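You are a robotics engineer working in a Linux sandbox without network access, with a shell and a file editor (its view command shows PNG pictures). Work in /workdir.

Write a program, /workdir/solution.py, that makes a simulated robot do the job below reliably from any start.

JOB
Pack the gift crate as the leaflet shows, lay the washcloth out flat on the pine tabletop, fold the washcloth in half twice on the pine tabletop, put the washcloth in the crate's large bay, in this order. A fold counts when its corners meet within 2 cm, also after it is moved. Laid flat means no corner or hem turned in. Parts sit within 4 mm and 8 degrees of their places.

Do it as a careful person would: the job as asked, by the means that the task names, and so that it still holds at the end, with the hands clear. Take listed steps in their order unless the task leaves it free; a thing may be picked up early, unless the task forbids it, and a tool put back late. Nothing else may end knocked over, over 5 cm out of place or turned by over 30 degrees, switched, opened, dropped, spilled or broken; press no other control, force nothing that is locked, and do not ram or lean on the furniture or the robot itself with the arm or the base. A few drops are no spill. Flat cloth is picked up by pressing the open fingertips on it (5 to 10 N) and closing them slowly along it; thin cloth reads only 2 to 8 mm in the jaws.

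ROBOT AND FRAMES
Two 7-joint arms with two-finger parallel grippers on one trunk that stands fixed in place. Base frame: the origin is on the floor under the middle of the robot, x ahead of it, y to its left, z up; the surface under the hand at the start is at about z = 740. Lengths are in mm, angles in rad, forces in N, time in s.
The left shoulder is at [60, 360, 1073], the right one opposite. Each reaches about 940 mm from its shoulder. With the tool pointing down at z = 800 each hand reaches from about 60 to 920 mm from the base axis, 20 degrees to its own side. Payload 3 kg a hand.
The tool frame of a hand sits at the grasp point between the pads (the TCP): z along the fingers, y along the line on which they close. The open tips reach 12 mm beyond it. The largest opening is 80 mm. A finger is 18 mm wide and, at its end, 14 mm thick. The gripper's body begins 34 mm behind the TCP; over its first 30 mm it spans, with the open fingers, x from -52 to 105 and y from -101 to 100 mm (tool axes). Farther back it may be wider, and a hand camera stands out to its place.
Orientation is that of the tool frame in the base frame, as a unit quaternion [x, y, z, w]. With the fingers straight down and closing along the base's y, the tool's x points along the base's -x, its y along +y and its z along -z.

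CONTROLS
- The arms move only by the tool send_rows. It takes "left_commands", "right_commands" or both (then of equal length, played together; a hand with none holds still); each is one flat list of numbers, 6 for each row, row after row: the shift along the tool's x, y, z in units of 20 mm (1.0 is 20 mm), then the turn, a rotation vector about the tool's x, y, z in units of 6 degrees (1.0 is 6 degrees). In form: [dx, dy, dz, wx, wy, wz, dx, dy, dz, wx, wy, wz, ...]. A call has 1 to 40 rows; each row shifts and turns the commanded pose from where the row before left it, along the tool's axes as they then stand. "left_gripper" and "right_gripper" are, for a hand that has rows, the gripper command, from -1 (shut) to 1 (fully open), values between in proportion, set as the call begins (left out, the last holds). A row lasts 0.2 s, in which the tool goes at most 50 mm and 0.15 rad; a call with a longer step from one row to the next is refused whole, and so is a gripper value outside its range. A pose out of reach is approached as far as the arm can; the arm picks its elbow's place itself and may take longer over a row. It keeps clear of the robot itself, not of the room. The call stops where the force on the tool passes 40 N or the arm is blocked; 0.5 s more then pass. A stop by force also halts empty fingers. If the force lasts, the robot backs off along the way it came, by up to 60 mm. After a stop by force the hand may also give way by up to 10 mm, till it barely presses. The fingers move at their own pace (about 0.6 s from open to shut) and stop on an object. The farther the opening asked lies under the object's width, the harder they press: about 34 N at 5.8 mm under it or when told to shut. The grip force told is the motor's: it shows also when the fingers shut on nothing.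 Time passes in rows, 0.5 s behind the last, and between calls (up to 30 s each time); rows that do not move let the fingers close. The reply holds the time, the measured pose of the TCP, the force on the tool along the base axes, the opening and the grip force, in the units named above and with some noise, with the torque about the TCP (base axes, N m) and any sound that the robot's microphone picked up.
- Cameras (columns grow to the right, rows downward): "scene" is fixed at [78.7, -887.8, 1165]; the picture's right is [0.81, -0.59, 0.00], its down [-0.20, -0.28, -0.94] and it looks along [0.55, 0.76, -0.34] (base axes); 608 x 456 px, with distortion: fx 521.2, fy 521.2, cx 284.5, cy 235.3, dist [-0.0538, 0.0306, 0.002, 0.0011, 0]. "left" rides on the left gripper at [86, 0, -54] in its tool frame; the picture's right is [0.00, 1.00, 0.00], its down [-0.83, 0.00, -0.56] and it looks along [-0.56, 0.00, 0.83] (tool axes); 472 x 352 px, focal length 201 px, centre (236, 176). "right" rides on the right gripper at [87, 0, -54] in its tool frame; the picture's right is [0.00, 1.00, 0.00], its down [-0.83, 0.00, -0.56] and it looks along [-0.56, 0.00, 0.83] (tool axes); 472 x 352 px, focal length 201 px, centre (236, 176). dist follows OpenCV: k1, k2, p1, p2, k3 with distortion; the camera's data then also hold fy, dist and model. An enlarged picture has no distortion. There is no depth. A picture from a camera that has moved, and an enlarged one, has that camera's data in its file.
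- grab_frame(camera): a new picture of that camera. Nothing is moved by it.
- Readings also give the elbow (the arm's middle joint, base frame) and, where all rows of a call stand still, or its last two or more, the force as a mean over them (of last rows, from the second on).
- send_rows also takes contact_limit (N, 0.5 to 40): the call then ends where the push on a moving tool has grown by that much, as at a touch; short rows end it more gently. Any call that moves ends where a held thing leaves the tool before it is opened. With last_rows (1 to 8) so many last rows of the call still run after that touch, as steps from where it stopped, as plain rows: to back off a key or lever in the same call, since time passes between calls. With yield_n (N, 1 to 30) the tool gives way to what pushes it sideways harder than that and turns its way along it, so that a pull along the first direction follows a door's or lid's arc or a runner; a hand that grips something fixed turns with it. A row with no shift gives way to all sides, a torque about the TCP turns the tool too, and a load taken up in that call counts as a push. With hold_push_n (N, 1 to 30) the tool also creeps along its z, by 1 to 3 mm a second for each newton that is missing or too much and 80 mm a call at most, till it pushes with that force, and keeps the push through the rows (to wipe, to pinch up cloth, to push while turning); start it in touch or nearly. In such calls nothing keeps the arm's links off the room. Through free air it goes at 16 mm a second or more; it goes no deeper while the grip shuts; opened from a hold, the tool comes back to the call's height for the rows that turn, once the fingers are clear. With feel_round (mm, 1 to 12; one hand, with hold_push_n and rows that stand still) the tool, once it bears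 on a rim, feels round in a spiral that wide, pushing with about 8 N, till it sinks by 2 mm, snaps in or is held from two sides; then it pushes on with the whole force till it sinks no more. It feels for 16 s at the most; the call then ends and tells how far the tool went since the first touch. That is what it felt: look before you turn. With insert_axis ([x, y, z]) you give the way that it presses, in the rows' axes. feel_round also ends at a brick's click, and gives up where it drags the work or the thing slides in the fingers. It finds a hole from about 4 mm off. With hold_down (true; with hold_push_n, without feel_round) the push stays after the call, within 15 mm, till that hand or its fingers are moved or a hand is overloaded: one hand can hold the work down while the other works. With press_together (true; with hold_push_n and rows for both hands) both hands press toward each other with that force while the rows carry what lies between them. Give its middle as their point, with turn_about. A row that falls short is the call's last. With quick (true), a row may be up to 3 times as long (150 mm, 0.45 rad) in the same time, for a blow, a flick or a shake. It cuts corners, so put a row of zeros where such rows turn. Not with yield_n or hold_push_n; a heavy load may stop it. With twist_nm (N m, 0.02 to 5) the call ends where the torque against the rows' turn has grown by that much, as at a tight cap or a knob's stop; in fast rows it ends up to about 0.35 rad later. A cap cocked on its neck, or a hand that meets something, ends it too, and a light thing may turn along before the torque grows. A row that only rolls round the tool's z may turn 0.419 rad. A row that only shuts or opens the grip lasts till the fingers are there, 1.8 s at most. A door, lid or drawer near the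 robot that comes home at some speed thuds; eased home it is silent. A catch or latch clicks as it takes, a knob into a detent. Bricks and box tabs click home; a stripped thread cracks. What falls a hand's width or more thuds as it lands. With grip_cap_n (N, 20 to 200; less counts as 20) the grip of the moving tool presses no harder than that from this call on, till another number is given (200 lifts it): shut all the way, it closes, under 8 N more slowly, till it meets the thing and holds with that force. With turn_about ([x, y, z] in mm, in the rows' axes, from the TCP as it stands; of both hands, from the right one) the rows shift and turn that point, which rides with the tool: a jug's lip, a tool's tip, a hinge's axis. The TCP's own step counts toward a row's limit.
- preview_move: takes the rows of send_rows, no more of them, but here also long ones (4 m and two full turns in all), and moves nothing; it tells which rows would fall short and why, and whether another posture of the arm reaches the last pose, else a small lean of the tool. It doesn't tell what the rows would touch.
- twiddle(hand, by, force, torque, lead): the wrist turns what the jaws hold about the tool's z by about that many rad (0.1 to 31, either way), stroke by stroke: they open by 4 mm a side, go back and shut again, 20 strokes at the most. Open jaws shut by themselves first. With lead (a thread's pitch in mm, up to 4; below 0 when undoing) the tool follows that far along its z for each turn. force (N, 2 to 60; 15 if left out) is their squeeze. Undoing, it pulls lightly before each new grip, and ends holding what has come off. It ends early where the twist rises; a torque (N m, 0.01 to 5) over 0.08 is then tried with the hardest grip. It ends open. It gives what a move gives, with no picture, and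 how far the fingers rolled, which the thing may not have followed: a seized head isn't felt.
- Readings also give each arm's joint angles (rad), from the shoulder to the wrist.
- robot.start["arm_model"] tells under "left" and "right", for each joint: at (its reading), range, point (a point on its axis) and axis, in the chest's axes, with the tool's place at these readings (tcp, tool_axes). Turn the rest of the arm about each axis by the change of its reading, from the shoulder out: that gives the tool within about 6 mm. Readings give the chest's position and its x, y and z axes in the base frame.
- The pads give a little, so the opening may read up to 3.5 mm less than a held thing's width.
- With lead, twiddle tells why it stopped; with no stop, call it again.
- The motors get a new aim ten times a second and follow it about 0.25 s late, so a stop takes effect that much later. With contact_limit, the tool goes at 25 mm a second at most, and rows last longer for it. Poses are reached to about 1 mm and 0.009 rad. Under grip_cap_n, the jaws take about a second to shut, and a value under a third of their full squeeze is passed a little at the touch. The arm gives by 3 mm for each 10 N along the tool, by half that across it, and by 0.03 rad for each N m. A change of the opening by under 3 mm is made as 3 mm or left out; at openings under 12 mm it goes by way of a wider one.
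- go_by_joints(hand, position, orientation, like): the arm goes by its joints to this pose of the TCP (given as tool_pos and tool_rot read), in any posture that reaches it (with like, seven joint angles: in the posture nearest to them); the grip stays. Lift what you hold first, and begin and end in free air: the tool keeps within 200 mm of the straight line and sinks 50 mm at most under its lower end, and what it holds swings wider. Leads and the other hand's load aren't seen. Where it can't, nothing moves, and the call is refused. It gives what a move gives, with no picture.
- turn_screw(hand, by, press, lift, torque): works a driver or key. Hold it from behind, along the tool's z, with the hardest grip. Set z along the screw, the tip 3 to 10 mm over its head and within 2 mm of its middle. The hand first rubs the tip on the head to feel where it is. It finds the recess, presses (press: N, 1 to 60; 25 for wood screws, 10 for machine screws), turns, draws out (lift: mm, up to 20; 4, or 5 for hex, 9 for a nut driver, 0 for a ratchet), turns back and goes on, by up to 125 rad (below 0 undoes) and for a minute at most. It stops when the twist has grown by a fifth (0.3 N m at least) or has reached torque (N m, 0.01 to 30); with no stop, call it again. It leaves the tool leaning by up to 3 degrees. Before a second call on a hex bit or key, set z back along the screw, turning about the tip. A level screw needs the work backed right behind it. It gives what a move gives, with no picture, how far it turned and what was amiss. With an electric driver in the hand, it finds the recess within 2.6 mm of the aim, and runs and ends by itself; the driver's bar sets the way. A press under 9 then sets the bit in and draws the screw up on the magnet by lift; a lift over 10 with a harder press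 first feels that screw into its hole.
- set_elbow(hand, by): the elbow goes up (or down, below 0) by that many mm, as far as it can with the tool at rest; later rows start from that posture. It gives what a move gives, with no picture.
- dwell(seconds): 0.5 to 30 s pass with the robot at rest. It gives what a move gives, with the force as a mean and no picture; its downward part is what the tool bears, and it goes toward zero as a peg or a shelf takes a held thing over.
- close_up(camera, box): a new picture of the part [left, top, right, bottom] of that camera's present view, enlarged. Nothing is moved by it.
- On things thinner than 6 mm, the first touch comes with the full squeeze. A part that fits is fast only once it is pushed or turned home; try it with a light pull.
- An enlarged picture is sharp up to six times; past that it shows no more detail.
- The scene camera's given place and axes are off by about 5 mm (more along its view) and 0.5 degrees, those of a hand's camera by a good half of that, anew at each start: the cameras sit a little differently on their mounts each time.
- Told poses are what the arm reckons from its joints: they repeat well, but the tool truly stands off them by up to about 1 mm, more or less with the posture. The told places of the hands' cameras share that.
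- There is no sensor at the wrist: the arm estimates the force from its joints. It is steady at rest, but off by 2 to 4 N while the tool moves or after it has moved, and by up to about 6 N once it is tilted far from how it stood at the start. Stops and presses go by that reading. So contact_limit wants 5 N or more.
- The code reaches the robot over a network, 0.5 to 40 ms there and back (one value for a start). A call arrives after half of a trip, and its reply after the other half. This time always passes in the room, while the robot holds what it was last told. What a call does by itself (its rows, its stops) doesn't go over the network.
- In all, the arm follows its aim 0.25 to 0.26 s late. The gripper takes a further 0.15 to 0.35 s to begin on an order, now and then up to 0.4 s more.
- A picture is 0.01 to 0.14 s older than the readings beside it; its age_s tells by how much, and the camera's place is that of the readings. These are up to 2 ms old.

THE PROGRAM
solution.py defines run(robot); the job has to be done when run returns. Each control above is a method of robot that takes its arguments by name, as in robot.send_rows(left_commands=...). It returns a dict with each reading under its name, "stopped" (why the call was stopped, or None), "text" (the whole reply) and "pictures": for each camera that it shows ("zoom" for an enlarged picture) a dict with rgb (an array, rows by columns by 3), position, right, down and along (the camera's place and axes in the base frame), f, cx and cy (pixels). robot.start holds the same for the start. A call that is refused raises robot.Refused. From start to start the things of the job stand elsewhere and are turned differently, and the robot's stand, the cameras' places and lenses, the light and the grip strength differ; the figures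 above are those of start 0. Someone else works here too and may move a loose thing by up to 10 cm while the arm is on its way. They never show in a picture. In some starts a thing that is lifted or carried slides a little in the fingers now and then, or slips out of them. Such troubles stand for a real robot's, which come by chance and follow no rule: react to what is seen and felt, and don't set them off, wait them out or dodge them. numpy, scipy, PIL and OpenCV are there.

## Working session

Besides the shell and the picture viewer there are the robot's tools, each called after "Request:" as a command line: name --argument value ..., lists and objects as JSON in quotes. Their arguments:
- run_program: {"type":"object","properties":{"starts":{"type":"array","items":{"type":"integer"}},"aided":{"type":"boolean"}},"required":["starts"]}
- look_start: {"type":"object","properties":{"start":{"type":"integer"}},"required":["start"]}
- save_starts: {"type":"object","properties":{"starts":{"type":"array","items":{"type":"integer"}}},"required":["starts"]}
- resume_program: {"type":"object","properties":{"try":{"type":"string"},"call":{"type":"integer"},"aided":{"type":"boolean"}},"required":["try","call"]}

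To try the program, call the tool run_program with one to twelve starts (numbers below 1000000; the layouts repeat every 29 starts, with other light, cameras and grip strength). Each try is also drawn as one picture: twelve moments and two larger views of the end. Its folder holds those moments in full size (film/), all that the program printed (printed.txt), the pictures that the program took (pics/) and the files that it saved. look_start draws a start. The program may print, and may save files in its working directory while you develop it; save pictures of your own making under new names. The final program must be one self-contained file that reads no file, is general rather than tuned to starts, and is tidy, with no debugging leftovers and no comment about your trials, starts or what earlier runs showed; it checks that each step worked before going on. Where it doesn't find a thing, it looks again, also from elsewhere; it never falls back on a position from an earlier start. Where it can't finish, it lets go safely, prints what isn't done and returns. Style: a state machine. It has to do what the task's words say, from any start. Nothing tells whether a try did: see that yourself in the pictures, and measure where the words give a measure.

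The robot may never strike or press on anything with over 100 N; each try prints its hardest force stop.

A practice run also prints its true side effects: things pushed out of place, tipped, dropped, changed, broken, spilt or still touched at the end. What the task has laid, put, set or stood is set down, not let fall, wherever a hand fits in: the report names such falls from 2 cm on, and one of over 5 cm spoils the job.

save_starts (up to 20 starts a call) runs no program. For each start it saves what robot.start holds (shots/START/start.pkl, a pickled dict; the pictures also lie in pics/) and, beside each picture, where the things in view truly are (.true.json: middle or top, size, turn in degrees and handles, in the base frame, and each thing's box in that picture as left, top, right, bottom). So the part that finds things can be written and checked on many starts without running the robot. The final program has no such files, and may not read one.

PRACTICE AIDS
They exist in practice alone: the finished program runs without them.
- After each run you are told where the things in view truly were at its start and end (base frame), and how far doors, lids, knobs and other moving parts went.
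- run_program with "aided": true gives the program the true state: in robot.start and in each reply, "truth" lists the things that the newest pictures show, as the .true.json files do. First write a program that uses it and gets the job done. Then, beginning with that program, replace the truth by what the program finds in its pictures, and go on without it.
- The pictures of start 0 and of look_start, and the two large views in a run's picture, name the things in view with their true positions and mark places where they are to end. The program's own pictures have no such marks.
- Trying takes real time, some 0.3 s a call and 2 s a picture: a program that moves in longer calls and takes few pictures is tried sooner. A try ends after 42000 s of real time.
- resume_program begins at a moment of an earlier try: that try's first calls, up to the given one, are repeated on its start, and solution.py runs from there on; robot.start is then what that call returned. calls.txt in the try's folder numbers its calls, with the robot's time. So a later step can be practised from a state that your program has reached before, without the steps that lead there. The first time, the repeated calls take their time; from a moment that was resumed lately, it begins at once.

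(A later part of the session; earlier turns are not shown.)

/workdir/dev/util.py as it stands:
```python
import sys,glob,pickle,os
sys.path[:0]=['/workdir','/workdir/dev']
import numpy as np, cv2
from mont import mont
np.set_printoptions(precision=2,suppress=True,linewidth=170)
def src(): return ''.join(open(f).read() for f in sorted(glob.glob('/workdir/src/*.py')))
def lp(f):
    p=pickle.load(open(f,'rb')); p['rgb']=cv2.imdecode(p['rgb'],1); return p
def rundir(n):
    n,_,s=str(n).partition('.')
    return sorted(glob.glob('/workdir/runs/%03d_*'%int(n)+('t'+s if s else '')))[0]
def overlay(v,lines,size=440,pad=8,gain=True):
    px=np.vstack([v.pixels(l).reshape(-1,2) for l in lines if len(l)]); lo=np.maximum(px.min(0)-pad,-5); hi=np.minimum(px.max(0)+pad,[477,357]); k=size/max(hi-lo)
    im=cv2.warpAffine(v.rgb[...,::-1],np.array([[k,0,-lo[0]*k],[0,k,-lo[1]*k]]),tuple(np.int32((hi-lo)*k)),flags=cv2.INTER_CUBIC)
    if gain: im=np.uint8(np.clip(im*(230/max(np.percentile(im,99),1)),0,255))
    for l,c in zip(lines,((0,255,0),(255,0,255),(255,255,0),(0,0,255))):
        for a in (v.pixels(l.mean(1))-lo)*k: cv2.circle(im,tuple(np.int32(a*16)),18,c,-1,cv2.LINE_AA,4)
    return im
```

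```bash
cd /workdir; cat src/d_plan.py src/f_pack.py
```

```text
# ---------------------------------------------------------------- planning grips and ways

def grip_pose(part, spot, yaw, pitch):
    along = part.grip_along * abs(heading(yaw - spot[2])[0])
    return Pose(placed((along, 0, part.grip_height), spot), yaw, heading(yaw) * pitch)


Grip = collections.namedtuple("Grip", "cost pose gap")


def grips_at(hand, part, spot, bodies, plays=(16.0, 7.0), pitches=None, grips=None):
    """The grips that fit at a spot, by pitch and width. The jaws are wider than the part by the first play that fits."""
    bodies = [body for body in bodies if body.distance(at(spot, 30.0)) < 240.0]
    found = {}
    for pitch, (turn, width, cost) in itertools.product(pitches or part.pitches, grips or part.grips):
        for yaw in allowed_yaws(hand, spot, spot[2] + turn, margin=max(14.0, abs(pitch) - 30)):
            pose = grip_pose(part, spot, yaw, pitch)
            spare = min(reach_left(hand, pose), reach_left(hand, pose.shifted(UP * 90)))
            for play in plays if spare >= 0 else ():
                skin = Gripper.skin(width + play, play)
                room = np.min(clearance(pose.place(skin), bodies) / np.where(skin[:, 2] > -34, 1.0, 2.5))
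                if room > 0.5:
                    total = cost + 30 * np.exp(-room / 2.5) + 6 * np.exp(-spare / 8) + abs(pitch) / 10 + 1.5 * (plays[0] - play)
                    found.setdefault((pitch, width), []).append(Grip(total, pose, width + play))
                    break
    return found


class Transfer:
    """How one hand takes a part and how it leaves it; the last transfer of a part brings it to its seat."""
    SEAT_PLAY = 5.0
    HAND_COSTS = {"right": 0.0, "left": 6.0}

    def __init__(self, hand, part, goal, kind, take, leave, final=False):
        self.hand, self.part, self.start, self.goal, self.final = hand, part, part.spot, goal, final
        self.pitch, self.width = kind
        self.take, self.take_gap, self.leave, self.leave_gap = take.pose, take.gap, leave.pose, leave.gap
        self.cost = self.HAND_COSTS[hand] + take.cost + leave.cost + abs(self.take.yaw - self.leave.yaw) / 90

    @classmethod
    def level(cls, part, spots, bodies, final=False):
        """The ways of bringing a part to one of the spots as it stands or lies."""
        snug = {"plays": [cls.SEAT_PLAY]} if final else {}
        for hand in HANDS:
            takes = grips_at(hand, part, part.spot, bodies)
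            for spot in spots if takes else ():
                leaves = grips_at(hand, part, spot, bodies, pitches={pitch for pitch, _ in takes}, **snug)
                for kind in takes.keys() & leaves.keys():
                    for take, leave in itertools.product(takes[kind], leaves[kind]):
                        if part is part.upright or abs(wrap(leave.pose.yaw - take.pose.yaw - spot[2] + part.spot[2])) < 1:
                            yield cls(hand, part, spot, kind, take, leave, final)

    @classmethod
    def righting(cls, toppled, start, spots, bodies, tilt=0.0):
        """The ways of leaving a toppled part at this tilt on one of the spots, by a turn about the jaws' line."""
        part = toppled.upright
        for hand, (turn, width, _) in itertools.product(HANDS, toppled.grips[:2]):
            sense, round_about = (-1 if turn else 1), [(yaw, width, 0.0) for yaw in range(0, 360, 20)]
            takes = grips_at(hand, toppled, start, bodies, grips=[(turn, width, 0.0)])
            turns = [(kind, pitch, short) for kind in takes for pitch in range(-85, 50, 5)
                     if -3 < (short := toppled.tilt - tilt - sense * (pitch - kind[0])) < (3 if tilt else part.steady)]
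            for spot in spots if turns else ():
                leaves = grips_at(hand, part, spot, bodies, pitches={pitch for _, pitch, _ in turns}, grips=round_about)
                for kind, pitch, short in turns:
                    for take, leave in itertools.product(takes[kind], leaves.get((pitch, width), ())):
                        yield cls(hand, toppled, spot, kind, take, leave._replace(cost=leave.cost + 8 * abs(short) / part.steady))


class Hold:
    """How a part sits in a hand: its own frame in the tool's."""

    def __init__(self, rot, pos):
        self.rot, self.pos = rot, pos

    @classmethod
    def of(cls, spot, pose):
        return cls(pose.rot.T @ about_z(spot[2]), pose.rot.T @ (at(spot, spot[3]) - pose.pos))

    def in_tool(self, points):
        return np.asarray(points, float) @ self.rot.T + self.pos

    def pose_for(self, spot, yaw_near):
        """The tool pose that stands the part upright at the spot."""
        rot = about_z(spot[2]) @ self.rot.T
        return Pose.from_matrix(at(spot, spot[3]) - rot @ self.pos, rot, yaw_near)


def route(start, goal, skin, bodies, room=14.0):
    """Waypoints that go up, across at the lowest height that leaves room, and down."""
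    ends = [start.pos[2] - TABLE_Z, goal.pos[2] - TABLE_Z]
    count = int(np.linalg.norm(goal.pos - start.pos) / 12 + abs(goal.yaw - start.yaw) / 7) + 2
    for height in np.arange(min(ends), max(max(ends), 300.0) + 20.0, 20.0):
        a, b = start.raised_to(max(height, ends[0])), goal.raised_to(max(height, ends[1]))
        if all(clearance(a.toward(b, share).place(skin), bodies).min() > room for share in np.linspace(0, 1, count)):
            break
    return [a] * bool(height > ends[0]) + [b] * bool(height > ends[1]) + [goal]


# ---------------------------------------------------------------- packing the crate

class Packer:
    """The steps that bring one part after another to its seat."""
    GRIP_N, SQUEEZE = 30, 6.5       # jaws told to shut all the way would shoot a slipping ball off
    SEARCH = [np.zeros(2)] * 2 + [radius * heading(angle) for radius, step in ((1.3, 90), (2.5, 45))
                                  for angle in range(0, 360, step)]
    WIGGLE = 3.2                    # how far an end of the divider may be off its slot

    def __init__(self, scene):
        self.scene, self.arms, self.crate = scene, scene.arms, scene.crate
        self.move = self.hold = None
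        self.doubted = None     # the part for whose sake the crate was last looked for anew

    def next_part(self):
        return next((part for part in self.scene.parts if not part.packed), None)

    def ways(self, part):
        """Kinds of transfer that bring the part nearer to its seat, from the most direct to the most roundabout."""
        scene, posture = self.scene, part.posture
        bodies = scene.bodies(but=part)
        if posture is part:
            yield Transfer.level(part, [self.crate.spot_of(part.seat)], bodies, final=True)
            spots = [spot for spot in scene.free_spots(part, True, 1) if np.linalg.norm((spot - part.spot)[:2]) > 15]
            yield Transfer.level(part, spots or scene.free_spots(part, False, 2), bodies)
        else:
            free = scene.free_spots(part)
            yield Transfer.righting(posture, part.spot, free, bodies)
            tilt = 90.0 * (posture.tilt > 100)
            if tilt:
                yield Transfer.righting(posture, part.spot, free[:3], bodies, tilt)
            turned = (spot + (0, 0, yaw, 0) for spot in free for yaw in (90, 270, 0, 180))
            handy = (spot for spot in turned if any(Transfer.righting(posture, spot, [spot], bodies, tilt)))
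            yield Transfer.level(posture, list(itertools.islice(handy, 4)), bodies)
        if any(grips_at(hand, posture, part.spot, scene.fixtures()) for hand in HANDS):
            for neighbour in sorted(scene.loose(but=part), key=lambda thing: np.linalg.norm((thing.spot - part.spot)[:2])):
                if neighbour.spot[3] == 0:
                    yield Transfer.level(neighbour.posture, scene.free_spots(neighbour, True)[-3:], scene.bodies(but=neighbour))

    def plan(self):
        """Choose the next transfer, if there is one."""
        choices = (min(ways, key=lambda way: way.cost, default=None) for ways in self.ways(self.next_part()))
        self.move = next(filter(None, choices), None)
        return self.move

    def nudge(self):
        """Press the shut fingers on the next part and draw it out of a place where no grip fits."""
        part, scene = self.next_part(), self.scene
        hand, bodies = scene.nearer_hand(part.spot), scene.bodies(but=part)
        top, skin = placed(UP * part.posture.height, part.spot), Gripper.skin(0)
        hull = placed(part.posture.hull() * (1, 1, 0) + UP * 14, part.spot)
        walls = [body for body in bodies if body.distance(at(part.spot, part.spot[3])) > 1]
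        way = max((np.r_[30 * heading(angle), 0.0] for angle in range(0, 360, 15)),
                  key=lambda way: clearance(hull + way, walls).min() - 99 * (not scene.table.holds(hull + 2 * way).all()))
        poses = [leaned_to_reach(hand, Pose(top + UP * TIP - way / 4, yaw, heading(yaw) * pitch))
                 for yaw in allowed_yaws(hand, top, bearing(way), 30) for pitch in (0, -20)]

        def room(pose):
            return min(clearance(pose.shifted(way * share).place(skin), bodies).min() for share in (0, 0.5, 1))

        press = max(poses, key=lambda pose: min(room(pose), 3) + abs(pose.rot[:, 1] @ unit(way)) - np.linalg.norm(pose.lean) / 20)
        if room(press) < 0.5:
            raise Trouble(f"no finger fits to the {part.name}")
        scene.park(other(hand))
        scene.travel(hand, press.shifted(UP * 20), gap=0)
        part.upset = True
        if self.arms.move({hand: press.shifted(UP * -10)}, step=3, contact_limit=6):
            press = self.arms.pose(hand).shifted(UP * -3.5)
            self.arms.move({hand: [press, press.shifted(way)]}, step=4)
        self.arms.move({hand: self.arms.pose(hand).shifted(UP * 50)}, step=15)

    def sight_part(self):
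        """Measure the part anew from just above it."""
        part, hand = self.move.part, self.move.hand
        view = self.arms.look(hand, placed(part.hull(15.0), part.spot))
        spot, share = part.measure([view], part.spot, self.scene.screens(hand, but=part), (7.0, 4.0, 2.0, 1.2))
        moved = np.linalg.norm(spot[:2] - part.spot[:2]) + abs(spot[2] - part.spot[2]) / 3
        if moved > 8 or share < 0.25 or part.shows_at(view, colours(view, self.scene.white[hand]), spot) < 0.25:
            raise Trouble(f"the {part.name} is not where it was")
        part.spot = spot

    def take_pose(self):
        move = self.move
        return grip_pose(move.part, move.part.spot, move.take.yaw + move.part.spot[2] - move.start[2], move.pitch)

    def pick(self):
        part, hand, arms = self.move.part, self.move.hand, self.arms
        self.scene.park(other(hand))
        above = self.take_pose().raised_to(part.spot[3] + part.height + 32)
        self.scene.travel(hand, above, gap=self.move.take_gap, rest=1)
        self.sight_part()
        if isinstance(part, Divider) and part.spot[3] == part.REST:
            self.scene.rest = part.rest()
        take = self.take_pose()
        if arms.move({hand: [take.raised_to(part.spot[3] + part.height + 20), take]}, step=5, contact_limit=9):
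            raise Trouble(f"the fingers met something above the {part.name}")
        arms.wait(hand, gap=self.move.width - self.SQUEEZE, grip_cap_n=self.GRIP_N)
        self.hold = Hold(Hold.of(part.spot, take).rot, Hold.of(part.spot, arms.pose(hand)).pos * [1, 0, 1])
        self.check_grip()
        arms.move({hand: arms.pose(hand).shifted(UP * 22)}, step=11)
        self.check_grip()

    def holding(self):
        return self.hold is not None and -4.5 < self.arms.gap(self.move.hand) - self.move.width < 3.0

    def check_grip(self):
        if not self.holding():
            raise Trouble(f"the {self.move.part.name} is not in the jaws")

    def held(self, points):
        """Points of the held part in the base frame."""
        return self.arms.pose(self.move.hand).place(self.hold.in_tool(points))

    def held_spot(self):
        foot, ahead = self.held([(0, 0, 0), (1, 0, 0)])
        return np.r_[foot[:2], bearing(ahead - foot), foot[2] - TABLE_Z]

    def pose_over(self, spot, height, like):
        """The pose near `like` that holds the part upright over the spot, with its foot at this height."""
        yaw = bearing((like.rot @ self.hold.rot)[:, 0])
        if len(self.move.part.yaws) > 1:
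            yaw += wrap(spot[2] - yaw, 180)
        return self.hold.pose_for(np.r_[spot[:2], yaw, height], like.yaw)

    def seat_pose(self, height, offset=(0.0, 0.0)):
        return self.pose_over(self.crate.spot_of(self.move.part.seat + np.r_[offset, 0.0, 0.0]), height, self.move.leave)

    def carry_to(self, pose):
        part = self.move.part
        self.scene.travel(self.move.hand, pose, self.hold.in_tool(part.hull()), but=part, step=30, rest=1)
        self.check_grip()

    def carry(self):
        part, hand = self.move.part, self.move.hand
        self.carry_to(self.seat_pose(Crate.RIM + 16))
        if not self.scene.sight_crate(hand, 5.0, part.solids(self.held_spot())) and part is not self.doubted:
            self.doubted = part
            raise Trouble("the crate does not show where it was")

    def lower(self, pose):
        """Feel down toward the pose; returns how high the part's foot then is."""
        self.arms.move({self.move.hand: pose}, step=3, contact_limit=8)
        return self.held_spot()[3]

    def slanted(self, height, rise, along, right, left):
        """The pose that holds the divider's right end this high, its left end `rise` higher, and each so far off its slot."""
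        half, pose = self.move.part.half[0], self.seat_pose(height, (right, along))
        pivot = placed((self.move.part.seat[0] + right, along - half, height), self.crate.spot)
        turn = Rotation.from_rotvec(about_z(self.crate.spot[2]) @ (rise, 0, right - left) / (2 * half)).as_matrix()
        return Pose.from_matrix(pivot + turn @ (pose.pos - pivot), turn @ pose.rot, pose.yaw)

    def ease_in(self):
        """The divider's slots leave it a millimetre: wiggle its right end in, move it up to the wall, then the left end."""
        wiggle = itertools.cycle((self.WIGGLE, -self.WIGGLE))
        stops = [(height, 17, 3.0, next(wiggle), 0) for height in np.linspace(45, 33, 8)]
        stops += [(31, 17, along, next(wiggle), 0) for along in np.linspace(2.0, -3.0, 5)] + [(29, 17, -4.0, 0, 0)]
        stops += [(29, rise, -5.0, 0, next(wiggle)) for rise in np.linspace(16, 3, 8)]
        self.arms.move({self.move.hand: self.slanted(48, 17, 3.0, 0, 0)}, step=8)
        if self.arms.move({self.move.hand: [self.slanted(*stop) for stop in stops]}, step=1.3, contact_limit=14):
            raise Trouble("the divider has jammed")
        self.crate.spot = self.crate.spot_of(np.array([0.0, -4.5, 0.0, 0.0]))      # the wall gives way

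    def insert(self):
        part, hand, seat = self.move.part, self.move.hand, self.move.part.seat
        hover, offsets = Crate.INSERT + 12, self.SEARCH
        if isinstance(part, Divider):
            self.ease_in()
            hover, offsets = 26.0, self.SEARCH[:2]
        for attempt, offset in enumerate(offsets):
            self.arms.move({hand: self.seat_pose(hover, offset)}, step=8)
            depth = self.lower(self.seat_pose(seat[3] - 6, offset))
            self.check_grip()
            if depth < seat[3] - 4:
                break       # nothing is under it
            if depth < seat[3] + (8.5 if attempt else 2):       # it may have slid down in the jaws
                self.release(self.move.leave_gap)
                part.spot, part.packed = self.crate.spot_of(seat), True
                return
            hover = depth + 12
        raise Trouble(f"the {part.name} does not go in")

    def set_down(self):
        """Leave the part at a spot on its way."""
        part, leave = self.move.part, self.move.leave
        self.carry_to(leave.shifted(UP * 22))
        self.lower(leave.shifted(UP * -8))
        self.check_grip()
        if self.arms.pose(self.move.hand).pos[2] > leave.pos[2] + 14:
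            raise Trouble(f"something is under the {part.name}")
        self.release(self.move.leave_gap)
        part.spot, part.upright.upset = self.move.goal, part is not part.upright

    def release(self, gap):
        hand, top = self.move.hand, self.held(self.move.part.hull())[:, 2].max() - TABLE_Z
        self.arms.wait(hand, gap=max(gap, 13.0))
        self.hold = None
        self.arms.move({hand: self.arms.pose(hand).raised_to(top + 32)}, step=15)

    def put_back(self):
        """Stand what the hand still holds where it was taken from, and lift the hand clear."""
        if self.move is None:
            return
        part, hand = self.move.part, self.move.hand
        part.upright.upset = True
        try:
            if self.holding():
                self.carry_to(self.pose_over(part.spot, part.spot[3] + 30, self.move.take))
                self.lower(self.pose_over(part.spot, part.spot[3] - 8, self.move.take))
        finally:
            if self.hold is not None:
                if self.holding():
                    self.lower(self.arms.pose(hand).raised_to(part.grip_height - 4))
                part.spot = np.r_[self.held_spot()[:3], part.spot[3]]
                self.release(self.move.width + Transfer.SEAT_PLAY)
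            self.move = None

    def check_seats(self):
        """See that every packed part stands in its seat; one that does not counts as loose again."""
        scene = self.scene
        area = np.vstack([self.crate.insert_hull(), self.crate.insert_hull() + UP * 60])
        views = [scene.view_of("right", area, turn, 240) for turn in (170, 20)]
        scene.sight_crate("right", 7.0)
        palettes = [colours(view, scene.white["right"]) for view in views]
        for part in scene.parts:
            seat = self.crate.spot_of(part.seat)
            part.packed = max(part.shows_at(view, palette, seat) for view, palette in zip(views, palettes)) > 0.3
        if self.next_part():
            raise Trouble(f"the {self.next_part().name} is not in its seat")
```

```bash
cd /workdir; timeout 500 python3 dev/dry.py 0 5 15 2>&1 | tail -30 | cut -c1-200
```

```text
0 [648.5 -10. ] Traceback (most recent call last):
  File "/workdir/dev/dry.py", line 59, in <module>
    J=Job(rb); t0=time.process_time(); print(n,c+[92,65],end=' '); J.run(); print('   t%.0f cpu%.0f'%(rb.t,time.process_time()-t0),' | '.join(rb.low))
                                                                   ~~~~~^^
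  File "<string>", line 2102, in run
  File "<string>", line 2192, in stow
  File "/workdir/dev/dry.py", line 32, in g
    def g(s,*a,**k): r=f(s,*a,**k); fn(s,*a,**k); return r
                       ~^^^^^^^^^^
  File "<string>", line 2045, in stow
  File "/workdir/dev/dry.py", line 32, in g
    def g(s,*a,**k): r=f(s,*a,**k); fn(s,*a,**k); return r
                                    ~~^^^^^^^^^^
TypeError: sl() got an unexpected keyword argument 'push'
```

```bash
cd /workdir; grep -n "def sl" dev/dry.py; sed -i -E 's/(def sl\([^)]*)\)/\1,**k)/' dev/dry.py; timeout 500 python3 dev/dry.py 0 5 15 2>&1 | tail -30 | cut -c1-250
```

```text
40:def sl(s,a,b,yaw=0,turn=0,gap=80,height=0):
0 [648.5 -10. ] The job is done.
   t358 cpu20 l[400 104 760] l[0 0] -9 | l[477 -32 796] l[  0 -44] -26
5 [697.5  90. ] The job is done.
   t361 cpu23 l[447 204 760] l[0 0] -11
15 [797.5 140. ] The job is done.
   t439 cpu22 
```

Request:
run_program --starts '[250,251,252,253,254,255,256,257,258,259,260,261]' --aided true

```text
start 250: the program ran to its end; ended at 438 s after 222 calls; force stops 0; side effects: none; picture: runs/030_start250/film.png
truly, at the start (base frame, mm): crate divider middle [550.0, -233.0, 771.0], turned 3.0 degrees; bubble bath bottle middle [541.0, -388.0, 782.0], turned -124.0 degrees; lip balm middle [548.0, -289.0, 769.0], turned 47.0 degrees; guest soap middle [626.0, -349.0, 760.0], turned -175.0 degrees; gift ball middle [404.0, -381.0, 765.0], turned 165.0 degrees; gift ball middle [648.0, -421.0, 765.0], turned 108.0 degrees; gift ball middle [402.0, -274.0, 765.0], turned -47.0 degrees; washcloth middle [590.0, 250.0, 759.0], its own corners [[563.0, 345.0, 743.0], [525.0, 239.0, 743.0], [696.0, 108.0, 743.0], [680.0, 326.0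, 744.0]], 39% lying open; pine tabletop top [648.0, -10.0, 740.0], turned -90.0 degrees; crate's large bay top [492.0, -75.0, 745.0], turned -90.0 degrees; pine gift crate middle [556.0, -75.0, 760.0], turned -90.0 degrees; divider rest middle [550.0, -233.0, 749.0], turned -87.0 degrees; leaflet middle [832.0, -200.0, 873.0], turned -90.0 degrees
truly, at the end (base frame, mm): crate divider middle [589.0, -78.0, 772.0], turned 90.0 degrees; bubble bath bottle middle [686.0, -13.0, 806.0], turned -124.0 degrees; lip balm middle [686.0, -63.0, 793.0], turned 17.0 degrees; guest soap middle [684.0, -131.0, 784.0], turned 90.0 degrees; gift ball middle [626.0, -15.0, 789.0], turned -151.0 degrees; gift ball middle [623.0, -79.0, 789.0], turned 92.0 degrees; gift ball middle [625.0, -142.0, 789.0], turned -17.0 degrees; washcloth middle [485.0, -86.0, 760.0], its own corners [[421.0, -15.0, 761.0], [422.0, -6.0, 756.0], [423.0, -5.0, 750.0], [428.0, -23.0, 767.0]], 27% lying open; pine tabletop top [648.0, -10.0, 740.0], turned -90.0 degrees; crate's large bay top [492.0, -79.0, 745.0], turned -90.0 degrees
1, 312, 247]}
  crate [557.4 -78.8  -0.2   0. ] 0.76
  #220 close_up {'camera': 'left', 'box': [80, 0, 386, 211]}
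INBAY 0.25 [156. 150. 138. 157.] [16.  5.  8.  2.] True
  #221 close_up {'camera': 'scene', 'box': [214, 172, 357, 279]}
BAY [[-1,-1,6],[-2,-10,11],[5,-18,17]] max 19 top 45.0
  #222 t438.4 L[11] [449.5,379.5,1059.2] y0.0 l[-14.1,-0.3] F[-1.2,-0.1,-0.7] g79.5 
The job is done.
CPU 33

start 251: the program ran to its end; ended at 585 s after 301 calls; force stops 0; side effects: none; picture: runs/030_start251/film.png
truly, at the start (base frame, mm): crate divider middle [555.0, -279.0, 771.0], turned 2.0 degrees; bubble bath bottle middle [670.0, -378.0, 782.0], turned -34.0 degrees; lip balm middle [590.0, -462.0, 769.0], turned -118.0 degrees; guest soap middle [591.0, -394.0, 760.0], turned -118.0 degrees; gift ball middle [406.0, -326.0, 765.0], turned -111.0 degrees; gift ball middle [513.0, -360.0, 765.0], turned -90.0 degrees; gift ball middle [427.0, -423.0, 765.0], turned 38.0 degrees; washcloth middle [569.0, 198.0, 759.0], its own corners [[593.0, 291.0, 743.0], [508.0, 222.0, 743.0], [576.0, 22.0, 743.0], [677.0, 213.0, 743.0]], 37% lying open; pine tabletop top [648.0, -60.0, 740.0], turned -90.0 degrees; crate's large bay top [492.0, -125.0, 745.0], turned -90.0 degrees; divider rest middle [555.0, -279.0, 749.0], turned -88.0 degrees; pine gift crate middle [556.0, -125.0, 760.0], turned -90.0 degrees
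truly, at the end (base frame, mm): crate divider middle [590.0, -132.0, 772.0], turned 90.0 degrees; bubble bath bottle middle [685.0, -65.0, 806.0], turned -49.0 degrees; lip balm middle [687.0, -115.0, 793.0], turned -119.0 degrees; guest soap middle [686.0, -183.0, 784.0], turned 90.0 degrees; gift ball middle [627.0, -69.0, 789.0], turned -50.0 degrees; gift ball middle [626.0, -132.0, 789.0], turned 108.0 degrees; gift ball middle [627.0, -194.0, 789.0], turned 34.0 degrees; washcloth middle [493.0, -135.0, 758.0], its own corners [[422.0, -62.0, 761.0], [426.0, -62.0, 755.0], [426.0, -64.0, 749.0], [437.0, -64.0, 767.0]], 27% lying open; pine tabletop top [648.0, -60.0, 740.0], turned -90.0 degrees; crate's large bay top [494.0, -132.0, 745.0], turned -90.0 degrees; divider rest middle [559.0, -278.0, 749.0], turned -87.0 degrees
truly, parts that move: light switch rocker turns from -7 (shut) to 7 (open) degrees: 7 at the start, 7 to 7 on the way, 7 at the end
cene', 'box': [149, 224, 312, 346]}
BAY [[0,2,6],[-4,2,12],[11,0,18]] max 15 top 39.0
  #300 t582.7 L[12] [450.7,379.3,1060.1] y0.0 l[-14.0,0.0] F[-1.1,0.4,-0.3] g79.5 
  #301 t584.9 L[0] [450.2,379.0,1059.7] y-0.0 l[-14.0,-0.1] F[-0.2,0.6,0.9] g79.5 hand=left position=[450.7,379.3,1060.1] like=[-0.492,-0.314,0.45,2.398,0.0,1.302,-0.024] orientation=[0.0,0.993,0.0,-0.122]
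The job is done.
CPU 75

start 252: the program ran to its end; ended at 1032 s after 497 calls; force stops 0; side effects: none; picture: runs/030_start252/film.png
truly, at the start (base frame, mm): crate divider middle [663.0, -287.0, 771.0], turned -6.0 degrees; bubble bath bottle middle [560.0, -464.0, 782.0], turned -176.0 degrees; lip balm middle [799.0, -423.0, 769.0], turned -144.0 degrees; guest soap middle [756.0, -442.0, 760.0], turned 94.0 degrees; gift ball middle [496.0, -437.0, 765.0], turned -81.0 degrees; gift ball middle [693.0, -361.0, 765.0], turned 157.0 degrees; gift ball middle [592.0, -367.0, 765.0], turned -123.0 degrees; washcloth middle [627.0, 188.0, 759.0], its own corners [[599.0, 282.0, 743.0], [563.0, 175.0, 743.0], [728.0, 41.0, 743.0], [714.0, 265.0, 744.0]], 38% lying open; pine tabletop top [748.0, -60.0, 740.0], turned -90.0 degrees; crate's large bay top [592.0, -125.0, 745.0], turned -90.0 degrees; divider rest middle [663.0, -287.0, 749.0], turned -96.0 degrees; pine gift crate middle [656.0, -125.0, 760.0], turned -90.0 degrees; leaflet middle [932.0, -250.0, 873.0], turned -90.0 degrees
truly, at the end (base frame, mm): crate divider middle [688.0, -128.0, 772.0], turned -90.0 degrees; bubble bath bottle middle [785.0, -61.0, 806.0], turned -176.0 degrees; lip balm middle [786.0, -111.0, 793.0], turned 138.0 degrees; guest soap middle [784.0, -179.0, 784.0], turned 90.0 degrees; gift ball middle [725.0, -65.0, 789.0], turned -39.0 degrees; gift ball middle [724.0, -128.0, 789.0], turned 142.0 degrees; gift ball middle [724.0, -190.0, 789.0], turned -153.0 degrees; washcloth middle [588.0, -133.0, 758.0], its own corners [[519.0, -58.0, 761.0], [528.0, -57.0, 755.0], [526.0, -58.0, 749.0], [527.0, -63.0, 766.0]], 27% lying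 open; pine tabletop top [748.0, -60.0, 740.0], turned -90.0 degrees; crate's large bay top [592.0, -128.0, 745.0], turned -90.0 degrees
truly, parts that move: light switch rocker turns from -7 (shut) to 7 (open) degrees: 7 at the start, 7 to 7 on the way, 7 at the end
4, 131, 337, 233]}
  crate [ 657.2 -127.7    0.1    0. ] 0.72
  #495 close_up {'camera': 'left', 'box': [90, 0, 472, 199]}
INBAY 0.25 [145. 151. 148. 148.] [3. 6. 9. 2.] True
  #496 close_up {'camera': 'scene', 'box': [136, 215, 313, 347]}
BAY [[2,1,6],[-7,0,12],[1,-5,17]] max 9 top 43.0
  #497 t1032.0 L[12] [449.1,378.8,1059.5] y0.1 l[-14.1,-0.1] F[-0.2,-1.0,1.2] g79.9 
The job is done.
CPU 206

start 253: the program ran to its end; ended at 485 s after 240 calls; force stops 0; side effects: none; picture: runs/030_start253/film.png
truly, at the start (base frame, mm): crate divider middle [698.0, -174.0, 771.0], turned 3.0 degrees; bubble bath bottle middle [743.0, -251.0, 782.0], turned 89.0 degrees; lip balm middle [683.0, -351.0, 769.0], turned 87.0 degrees; guest soap middle [749.0, -327.0, 760.0], turned -20.0 degrees; gift ball middle [586.0, -357.0, 765.0], turned 97.0 degrees; gift ball middle [542.0, -185.0, 765.0], turned -24.0 degrees; gift ball middle [642.0, -277.0, 765.0], turned 36.0 degrees; washcloth middle [645.0, 293.0, 761.0], its own corners [[677.0, 383.0, 743.0], [592.0, 316.0, 743.0], [641.0, 119.0, 747.0], [761.0, 308.0, 744.0]], 33% lying open; pine tabletop top [798.0, 40.0, 740.0], turned -90.0 degrees; crate's large bay top [642.0, -25.0, 745.0], turned -90.0 degrees; divider rest middle [698.0, -174.0, 749.0], turned -87.0 degrees; pine gift crate middle [706.0, -25.0, 760.0], turned -90.0 degrees
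truly, at the end (base frame, mm): crate divider middle [736.0, -28.0, 772.0], turned 90.0 degrees; bubble bath bottle middle [831.0, 37.0, 806.0], turned -166.0 degrees; lip balm middle [832.0, -13.0, 793.0], turned -32.0 degrees; guest soap middle [833.0, -80.0, 784.0], turned 91.0 degrees; gift ball middle [772.0, 35.0, 789.0], turned 97.0 degrees; gift ball middle [771.0, -30.0, 789.0], turned -97.0 degrees; gift ball middle [772.0, -92.0, 789.0], turned 82.0 degrees; washcloth middle [638.0, -35.0, 758.0], its own corners [[564.0, 35.0, 761.0], [573.0, 37.0, 756.0], [570.0, 37.0, 749.0], [580.0, 33.0, 767.0]], 26% lying open; pine tabletop top [798.0, 40.0, 740.0], turned -90.0 degrees; crate's large bay top [640.0, -30.0, 745.0], turned -90.0 degrees
166, 141, 326, 238]}
  crate [703.8 -29.5   0.5   0. ] 0.75
  #238 close_up {'camera': 'left', 'box': [83, 0, 429, 203]}
INBAY 0.25 [144. 146. 151. 149.] [6. 5. 3. 3.] True
  #239 close_up {'camera': 'scene', 'box': [179, 162, 349, 290]}
BAY [[3,0,7],[-6,-2,12],[10,-4,18]] max 16 top 37.0
  #240 t485.0 L[11] [449.7,379.6,1058.6] y-0.0 l[-13.6,-0.5] F[1.6,-1.2,-0.8] g80.0 
The job is done.
CPU 38

start 254: the program ran to its end; ended at 518 s after 271 calls; force stops 0; side effects: none; picture: runs/030_start254/film.png
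truly, at the start (base frame, mm): crate divider middle [609.0, -232.0, 771.0], turned 0.0 degrees; bubble bath bottle middle [554.0, -366.0, 782.0], turned -140.0 degrees; lip balm middle [573.0, -306.0, 769.0], turned 53.0 degrees; guest soap middle [718.0, -371.0, 760.0], turned -65.0 degrees; gift ball middle [463.0, -392.0, 765.0], turned -94.0 degrees; gift ball middle [443.0, -217.0, 765.0], turned 6.0 degrees; gift ball middle [479.0, -301.0, 765.0], turned -114.0 degrees; washcloth middle [630.0, 261.0, 760.0], its own corners [[678.0, 351.0, 743.0], [576.0, 286.0, 743.0], [648.0, 91.0, 743.0], [744.0, 261.0, 743.0]], 36% lying open; pine tabletop top [698.0, -10.0, 740.0], turned -90.0 degrees; crate's large bay top [542.0, -75.0, 745.0], turned -90.0 degrees; pine gift crate middle [606.0, -75.0, 760.0], turned -90.0 degrees; divider rest middle [609.0, -232.0, 749.0], turned -90.0 degrees
truly, at the end (base frame, mm): crate divider middle [639.0, -79.0, 772.0], turned 90.0 degrees; bubble bath bottle middle [736.0, -12.0, 806.0], turned -140.0 degrees; lip balm middle [736.0, -63.0, 793.0], turned 135.0 degrees; guest soap middle [735.0, -131.0, 784.0], turned -90.0 degrees; gift ball middle [676.0, -17.0, 790.0], turned -48.0 degrees; gift ball middle [677.0, -79.0, 789.0], turned 96.0 degrees; gift ball middle [676.0, -141.0, 789.0], turned 140.0 degrees; washcloth middle [544.0, -85.0, 758.0], its own corners [[470.0, -14.0, 760.0], [481.0, -12.0, 755.0], [479.0, -13.0, 749.0], [485.0, -14.0, 766.0]], 26% lying open; pine tabletop top [698.0, -10.0, 740.0], turned -90.0 degrees; crate's large bay top [543.0, -80.0, 745.0], turned -90.0 degrees
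truly, parts that move: light switch rocker turns from -7 (shut) to 7 (open) degrees: 7 at the start, 7 to 7 on the way, 7 at the end
 [155, 152, 311, 248]}
  crate [607.6 -78.9   0.2   0. ] 0.74
  #269 close_up {'camera': 'left', 'box': [79, 0, 385, 211]}
INBAY 0.25 [143. 146. 152. 149.] [2. 5. 4. 4.] True
  #270 close_up {'camera': 'scene', 'box': [171, 176, 352, 311]}
BAY [[2,1,6],[-9,-1,11],[6,-1,17]] max 15 top 36.0
  #271 t518.3 L[11] [449.3,380.5,1060.3] y-0.1 l[-14.0,-0.2] F[2.1,-2.1,0.0] g80.0 
The job is done.
CPU 50

start 255: the program ran to its end; ended at 1218 s after 687 calls; force stops 1, the hardest at 40 N; side effects: none; picture: runs/030_start255/film.png
truly, at the start (base frame, mm): crate divider middle [644.0, -129.0, 771.0], turned 10.0 degrees; bubble bath bottle middle [773.0, -298.0, 782.0], turned -147.0 degrees; lip balm middle [771.0, -243.0, 769.0], turned -123.0 degrees; guest soap middle [671.0, -296.0, 760.0], turned -154.0 degrees; gift ball middle [548.0, -236.0, 765.0], turned -75.0 degrees; gift ball middle [698.0, -227.0, 765.0], turned -77.0 degrees; gift ball middle [497.0, -137.0, 765.0], turned 46.0 degrees; washcloth middle [677.0, 342.0, 760.0], its own corners [[706.0, 434.0, 743.0], [620.0, 368.0, 743.0], [685.0, 169.0, 743.0], [787.0, 355.0, 744.0]], 34% lying open; pine tabletop top [748.0, 90.0, 740.0], turned -90.0 degrees; crate's large bay top [591.0, 25.0, 745.0], turned -90.0 degrees; divider rest middle [644.0, -129.0, 749.0], turned -80.0 degrees; pine gift crate middle [656.0, 25.0, 760.0], turned -90.0 degrees; leaflet middle [932.0, -100.0, 873.0], turned -90.0 degrees
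truly, at the end (base frame, mm): crate divider middle [688.0, 14.0, 772.0], turned 88.0 degrees; bubble bath bottle middle [724.0, -337.0, 782.0], turned -144.0 degrees; lip balm middle [778.0, 70.0, 781.0], turned -62.0 degrees; guest soap middle [784.0, -40.0, 784.0], turned -92.0 degrees; gift ball middle [548.0, -236.0, 765.0], turned -75.0 degrees; gift ball middle [698.0, -227.0, 765.0], turned -77.0 degrees; gift ball middle [497.0, -137.0, 765.0], turned 46.0 degrees; washcloth middle [677.0, 342.0, 760.0], its own corners [[706.0, 434.0, 743.0], [620.0, 368.0, 743.0], [685.0, 169.0, 743.0], [787.0, 355.0, 744.0]], 34% lying open; pine tabletop top [748.0, 90.0, 740.0], turned -90.0 degrees; crate's large bay top [592.0, 16.0, 745.0], turned -92.0 degrees
truly, parts that move: light switch rocker turns from -7 (shut) to 7 (open) degrees: 7 at the start, 7 to 7 on the way, 7 at the end
9.3  TXT stops so far: 1,the hardest at 40 N
  #687 t1217.5 R[0] [420.4,-560.7,1039.6] y20.0 l[0.3,-0.3] F[1.7,-1.1,1.1] g39.3 hand=right position=[420.2,-560.6,1039.6] like=[-0.958,-0.375,0.45,2.552,0.0,0.963,-0.84] orientation=[-0.174,0.985,0.0,0.003] TXT stops so far: 1,the hardest at 40 N
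Not done: pack the crate, lay the washcloth flat, fold it once, fold it twice, put it in the bay
CPU 198

start 256: the program ran to its end; ended at 427 s after 214 calls; force stops 0; side effects: none; picture: runs/030_start256/film.png
truly, at the start (base frame, mm): crate divider middle [720.0, -229.0, 771.0], turned -5.0 degrees; bubble bath bottle middle [694.0, -306.0, 782.0], turned -41.0 degrees; lip balm middle [762.0, -344.0, 769.0], turned 35.0 degrees; guest soap middle [545.0, -245.0, 760.0], turned 24.0 degrees; gift ball middle [510.0, -401.0, 765.0], turned -90.0 degrees; gift ball middle [616.0, -321.0, 765.0], turned -159.0 degrees; gift ball middle [532.0, -318.0, 765.0], turned -135.0 degrees; washcloth middle [662.0, 244.0, 759.0], its own corners [[683.0, 337.0, 744.0], [599.0, 265.0, 743.0], [686.0, 71.0, 743.0], [771.0, 261.0, 743.0]], 37% lying open; pine tabletop top [748.0, -10.0, 740.0], turned -90.0 degrees; crate's large bay top [592.0, -75.0, 745.0], turned -90.0 degrees; pine gift crate middle [656.0, -75.0, 760.0], turned -90.0 degrees
truly, at the end (base frame, mm): crate divider middle [689.0, -77.0, 772.0], turned -90.0 degrees; bubble bath bottle middle [785.0, -12.0, 806.0], turned -38.0 degrees; lip balm middle [785.0, -62.0, 793.0], turned -84.0 degrees; guest soap middle [785.0, -130.0, 784.0], turned 89.0 degrees; gift ball middle [727.0, -14.0, 789.0], turned -45.0 degrees; gift ball middle [727.0, -77.0, 789.0], turned 51.0 degrees; gift ball middle [726.0, -140.0, 789.0], turned -90.0 degrees; washcloth middle [578.0, -85.0, 759.0], its own corners [[519.0, -8.0, 762.0], [517.0, -9.0, 756.0], [517.0, -10.0, 750.0], [525.0, -11.0, 768.0]], 26% lying open; pine tabletop top [748.0, -10.0, 740.0], turned -90.0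 degrees; crate's large bay top [593.0, -77.0, 745.0], turned -90.0 degrees
truly, parts that move: light switch rocker turns from -7 (shut) to 7 (open) degrees: 7 at the start, 7 to 7 on the way, 7 at the end
': [160, 141, 323, 242]}
  crate [659.8 -76.1  -0.3   0. ] 0.71
  #212 close_up {'camera': 'left', 'box': [76, 0, 425, 206]}
INBAY 0.24 [149. 151. 140. 147.] [5. 7. 9. 2.] True
  #213 close_up {'camera': 'scene', 'box': [197, 159, 352, 275]}
BAY [[0,1,6],[2,2,12],[8,-1,18]] max 8 top 46.0
  #214 t427.1 L[12] [450.0,381.1,1060.1] y0.1 l[-14.1,-0.4] F[-0.2,-0.9,-0.5] g80.0 
The job is done.
CPU 31

start 257: the program ran to its end; ended at 521 s after 244 calls; force stops 0; side effects: none; picture: runs/030_start257/film.png
truly, at the start (base frame, mm): crate divider middle [707.0, -83.0, 771.0], turned 7.0 degrees; bubble bath bottle middle [780.0, -170.0, 782.0], turned 39.0 degrees; lip balm middle [724.0, -251.0, 769.0], turned -149.0 degrees; guest soap middle [528.0, -244.0, 760.0], turned -17.0 degrees; gift ball middle [632.0, -190.0, 765.0], turned 36.0 degrees; gift ball middle [714.0, -165.0, 765.0], turned -172.0 degrees; gift ball middle [522.0, -101.0, 765.0], turned 149.0 degrees; washcloth middle [696.0, 398.0, 757.0], its own corners [[725.0, 491.0, 743.0], [634.0, 425.0, 743.0], [693.0, 222.0, 743.0], [820.0, 410.0, 743.0]], 41% lying open; pine tabletop top [798.0, 140.0, 740.0], turned -90.0 degrees; crate's large bay top [641.0, 75.0, 745.0], turned -90.0 degrees; divider rest middle [707.0, -83.0, 749.0], turned -83.0 degrees; pine gift crate middle [706.0, 75.0, 760.0], turned -90.0 degrees
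truly, at the end (base frame, mm): crate divider middle [737.0, 73.0, 772.0], turned 90.0 degrees; bubble bath bottle middle [834.0, 139.0, 806.0], turned 38.0 degrees; lip balm middle [833.0, 89.0, 793.0], turned -180.0 degrees; guest soap middle [833.0, 21.0, 784.0], turned 90.0 degrees; gift ball middle [774.0, 137.0, 789.0], turned 95.0 degrees; gift ball middle [773.0, 73.0, 789.0], turned -52.0 degrees; gift ball middle [771.0, 9.0, 789.0], turned 88.0 degrees; washcloth middle [638.0, 67.0, 758.0], its own corners [[565.0, 139.0, 761.0], [572.0, 139.0, 755.0], [573.0, 139.0, 749.0], [580.0, 139.0, 767.0]], 27% lying open; pine tabletop top [798.0, 140.0, 740.0], turned -90.0 degrees; crate's large bay top [641.0, 74.0, 745.0], turned -90.0 degrees
truly, parts that move: light switch rocker turns from -7 (shut) to 7 (open) degrees: 7 at the start, 7 to 7 on the way, 7 at the end
x': [158, 154, 310, 248]}
  crate [704.8  73.9   0.    0. ] 0.67
  #242 close_up {'camera': 'left', 'box': [85, 0, 383, 212]}
INBAY 0.25 [144. 147. 151. 149.] [1. 6. 4. 4.] True
  #243 close_up {'camera': 'scene', 'box': [137, 209, 299, 331]}
BAY [[-1,0,6],[-8,0,12],[7,0,18]] max 15 top 36.0
  #244 t521.2 L[9] [451.5,379.8,1059.5] y0.1 l[-14.0,-0.0] F[-0.3,1.4,2.6] g79.8 
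The job is done.
CPU 41

start 258: the program ran to its end; ended at 654 s after 335 calls; force stops 0; side effects: none; picture: runs/030_start258/film.png
truly, at the start (base frame, mm): crate divider middle [693.0, -230.0, 771.0], turned -13.0 degrees; bubble bath bottle middle [626.0, -370.0, 782.0], turned -130.0 degrees; lip balm middle [653.0, -311.0, 769.0], turned -19.0 degrees; guest soap middle [742.0, -395.0, 760.0], turned -30.0 degrees; gift ball middle [536.0, -235.0, 765.0], turned 140.0 degrees; gift ball middle [832.0, -374.0, 765.0], turned -114.0 degrees; gift ball middle [730.0, -314.0, 765.0], turned 15.0 degrees; washcloth middle [724.0, 243.0, 759.0], its own corners [[770.0, 329.0, 743.0], [668.0, 266.0, 743.0], [742.0, 73.0, 743.0], [835.0, 242.0, 743.0]], 35% lying open; pine tabletop top [798.0, -10.0, 740.0], turned -90.0 degrees; crate's large bay top [642.0, -75.0, 745.0], turned -90.0 degrees; divider rest middle [693.0, -230.0, 749.0], turned -103.0 degrees; pine gift crate middle [706.0, -75.0, 760.0], turned -90.0 degrees; leaflet middle [982.0, -200.0, 873.0], turned -90.0 degrees
truly, at the end (base frame, mm): crate divider middle [739.0, -79.0, 772.0], turned -90.0 degrees; bubble bath bottle middle [837.0, -13.0, 806.0], turned -85.0 degrees; lip balm middle [836.0, -63.0, 793.0], turned 57.0 degrees; guest soap middle [835.0, -132.0, 784.0], turned 90.0 degrees; gift ball middle [777.0, -16.0, 789.0], turned -11.0 degrees; gift ball middle [775.0, -79.0, 789.0], turned -114.0 degrees; gift ball middle [776.0, -142.0, 789.0], turned 15.0 degrees; washcloth middle [644.0, -86.0, 758.0], its own corners [[570.0, -14.0, 760.0], [582.0, -13.0, 755.0], [579.0, -13.0, 749.0], [584.0, -15.0, 767.0]], 26% lying open; pine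 tabletop top [798.0, -10.0, 740.0], turned -90.0 degrees; crate's large bay top [643.0, -79.0, 745.0], turned -90.0 degrees
': [176, 121, 339, 224]}
  crate [708.4 -78.9  -0.4   0. ] 0.67
  #333 close_up {'camera': 'left', 'box': [85, 0, 472, 191]}
INBAY 0.24 [140. 147. 145. 147.] [0. 6. 3. 3.] True
  #334 close_up {'camera': 'scene', 'box': [166, 184, 347, 319]}
BAY [[3,0,6],[-9,-1,11],[5,-2,18]] max 14 top 36.0
  #335 t654.2 L[12] [450.4,378.8,1060.2] y0.1 l[-13.8,0.1] F[0.0,-0.5,0.1] g80.1 
The job is done.
CPU 79

start 259: the program ran to its end; ended at 438 s after 214 calls; force stops 0; side effects: none; picture: runs/030_start259/film.png
truly, at the start (base frame, mm): crate divider middle [502.0, -273.0, 771.0], turned 4.0 degrees; bubble bath bottle middle [611.0, -360.0, 782.0], turned 179.0 degrees; lip balm middle [704.0, -447.0, 769.0], turned -43.0 degrees; guest soap middle [661.0, -307.0, 760.0], turned 17.0 degrees; gift ball middle [462.0, -361.0, 765.0], turned -88.0 degrees; gift ball middle [394.0, -448.0, 765.0], turned -77.0 degrees; gift ball middle [496.0, -441.0, 765.0], turned -67.0 degrees; washcloth middle [566.0, 202.0, 758.0], its own corners [[545.0, 289.0, 743.0], [504.0, 195.0, 743.0], [666.0, 57.0, 743.0], [658.0, 274.0, 744.0]], 36% lying open; pine tabletop top [648.0, -60.0, 740.0], turned -90.0 degrees; crate's large bay top [492.0, -125.0, 745.0], turned -90.0 degrees; divider rest middle [502.0, -273.0, 749.0], turned -86.0 degrees; pine gift crate middle [556.0, -125.0, 760.0], turned -90.0 degrees; leaflet middle [832.0, -250.0, 873.0], turned -90.0 degrees
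truly, at the end (base frame, mm): crate divider middle [591.0, -131.0, 772.0], turned 90.0 degrees; bubble bath bottle middle [688.0, -67.0, 806.0], turned 178.0 degrees; lip balm middle [688.0, -117.0, 793.0], turned -44.0 degrees; guest soap middle [687.0, -185.0, 784.0], turned -90.0 degrees; gift ball middle [628.0, -70.0, 789.0], turned -44.0 degrees; gift ball middle [627.0, -132.0, 789.0], turned 72.0 degrees; gift ball middle [626.0, -195.0, 789.0], turned -68.0 degrees; washcloth middle [491.0, -137.0, 759.0], its own corners [[423.0, -59.0, 760.0], [428.0, -61.0, 755.0], [429.0, -65.0, 749.0], [428.0, -73.0, 766.0]], 26% lying open; pine tabletop top [648.0, -60.0, 740.0], turned -90.0 degrees; crate's large bay top [494.0, -131.0, 745.0], turned -90.0 degrees; divider rest middle [502.0, -273.0, 749.0], turned -86.0 degrees
truly, parts that move: light switch rocker turns from -7 (shut) to 7 (open) degrees: 7 at the start, 7 to 7 on the way, 7 at the end
'box': [139, 206, 301, 328]}
BAY [[-1,4,6],[-6,6,11],[-1,-8,17]] max 15 top 46.0
  #213 t435.5 L[12] [449.9,379.7,1060.5] y0.2 l[-14.0,-0.1] F[-0.7,-0.5,0.0] g80.0 
  #214 t437.7 L[0] [449.4,379.6,1060.3] y0.1 l[-14.0,-0.1] F[-0.1,-2.0,1.2] g80.0 hand=left position=[449.9,379.7,1060.5] like=[-0.492,-0.318,0.45,2.4,0.0,1.302,-0.024] orientation=[-0.002,0.993,-0.001,-0.122]
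The job is done.
CPU 31

start 260: the program ran to its end; ended at 428 s after 217 calls; force stops 0; side effects: none; picture: runs/030_start260/film.png
truly, at the start (base frame, mm): crate divider middle [661.0, -220.0, 771.0], turned -5.0 degrees; bubble bath bottle middle [666.0, -289.0, 782.0], turned -84.0 degrees; lip balm middle [579.0, -289.0, 769.0], turned -45.0 degrees; guest soap middle [732.0, -376.0, 760.0], turned -146.0 degrees; gift ball middle [508.0, -377.0, 765.0], turned 32.0 degrees; gift ball middle [822.0, -290.0, 765.0], turned 49.0 degrees; gift ball middle [629.0, -348.0, 765.0], turned 176.0 degrees; washcloth middle [720.0, 276.0, 760.0], its own corners [[768.0, 373.0, 743.0], [675.0, 308.0, 744.0], [679.0, 112.0, 743.0], [832.0, 260.0, 743.0]], 35% lying open; pine tabletop top [798.0, -10.0, 740.0], turned -90.0 degrees; crate's large bay top [642.0, -75.0, 745.0], turned -90.0 degrees; pine gift crate middle [706.0, -75.0, 760.0], turned -90.0 degrees
truly, at the end (base frame, mm): crate divider middle [737.0, -78.0, 772.0], turned 90.0 degrees; bubble bath bottle middle [833.0, -14.0, 806.0], turned -144.0 degrees; lip balm middle [833.0, -63.0, 793.0], turned 0.0 degrees; guest soap middle [832.0, -131.0, 784.0], turned 90.0 degrees; gift ball middle [773.0, -16.0, 789.0], turned 62.0 degrees; gift ball middle [775.0, -78.0, 789.0], turned 48.0 degrees; gift ball middle [772.0, -141.0, 789.0], turned 160.0 degrees; washcloth middle [635.0, -85.0, 759.0], its own corners [[569.0, -9.0, 760.0], [576.0, -7.0, 755.0], [574.0, -8.0, 749.0], [575.0, -18.0, 766.0]], 27% lying open; pine tabletop top [798.0, -10.0, 740.0], turned -90.0 degrees; crate's large bay top [641.0, -78.0, 745.0], turned -90.0 degrees
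truly, parts that move: light switch rocker turns from -7 (shut) to 7 (open) degrees: 7 at the start, 7 to 7 on the way, 7 at the end
, 119, 342, 223]}
  crate [704.7 -77.2  -0.6   0. ] 0.72
  #215 close_up {'camera': 'left', 'box': [81, 0, 472, 190]}
INBAY 0.22 [127. 151. 132. 148.] [ 0.  7. 10.  1.] True
  #216 close_up {'camera': 'scene', 'box': [162, 232, 299, 335]}
BAY [[2,1,6],[-5,-1,11],[1,-10,17]] max 11 top 46.0
  #217 t428.0 L[12] [451.8,379.0,1059.7] y0.1 l[-13.9,-0.0] F[0.1,-1.0,-0.5] g79.8 
The job is done.
CPU 32

start 261: the program ran to its end; ended at 491 s after 248 calls; force stops 0; side effects: none; picture: runs/030_start261/film.png
truly, at the start (base frame, mm): crate divider middle [552.0, -239.0, 771.0], turned -4.0 degrees; bubble bath bottle middle [559.0, -401.0, 782.0], turned -49.0 degrees; lip balm middle [371.0, -346.0, 769.0], turned 141.0 degrees; guest soap middle [638.0, -342.0, 760.0], turned -145.0 degrees; gift ball middle [451.0, -399.0, 765.0], turned 143.0 degrees; gift ball middle [539.0, -325.0, 765.0], turned 0.0 degrees; gift ball middle [400.0, -240.0, 765.0], turned -77.0 degrees; washcloth middle [616.0, 260.0, 759.0], its own corners [[591.0, 371.0, 743.0], [556.0, 265.0, 743.0], [688.0, 100.0, 743.0], [717.0, 312.0, 744.0]], 35% lying open; pine tabletop top [648.0, -10.0, 740.0], turned -90.0 degrees; crate's large bay top [492.0, -75.0, 745.0], turned -90.0 degrees; divider rest middle [552.0, -239.0, 749.0], turned -94.0 degrees; pine gift crate middle [556.0, -75.0, 760.0], turned -90.0 degrees; leaflet middle [832.0, -200.0, 873.0], turned -90.0 degrees
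truly, at the end (base frame, mm): crate divider middle [589.0, -77.0, 772.0], turned -90.0 degrees; bubble bath bottle middle [687.0, -13.0, 806.0], turned -50.0 degrees; lip balm middle [687.0, -62.0, 793.0], turned 155.0 degrees; guest soap middle [684.0, -131.0, 784.0], turned 90.0 degrees; gift ball middle [627.0, -15.0, 789.0], turned -177.0 degrees; gift ball middle [627.0, -77.0, 789.0], turned 90.0 degrees; gift ball middle [626.0, -142.0, 789.0], turned -63.0 degrees; washcloth middle [485.0, -80.0, 760.0], its own corners [[423.0, -7.0, 762.0], [421.0, -5.0, 756.0], [419.0, -7.0, 751.0], [425.0, -19.0, 767.0]], 27% lying open; pine tabletop top [648.0, -10.0, 740.0], turned -90.0 degrees; crate's large bay top [493.0, -77.0, 745.0], turned -90.0 degrees
truly, parts that move: light switch rocker turns from -7 (shut) to 7 (open) degrees: 7 at the start, 7 to 7 on the way, 7 at the end
ox': [156, 151, 310, 247]}
  crate [558.2 -77.2  -0.6   0. ] 0.73
  #246 close_up {'camera': 'left', 'box': [83, 0, 386, 210]}
INBAY 0.25 [158. 150. 135. 153.] [9. 5. 7. 0.] True
  #247 close_up {'camera': 'scene', 'box': [116, 213, 293, 345]}
BAY [[2,2,5],[4,0,11],[6,-12,16]] max 15 top 43.0
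  #248 t491.3 L[11] [450.2,379.0,1060.2] y0.1 l[-14.0,0.1] F[0.7,1.0,0.3] g79.9 
The job is done.
CPU 40
```

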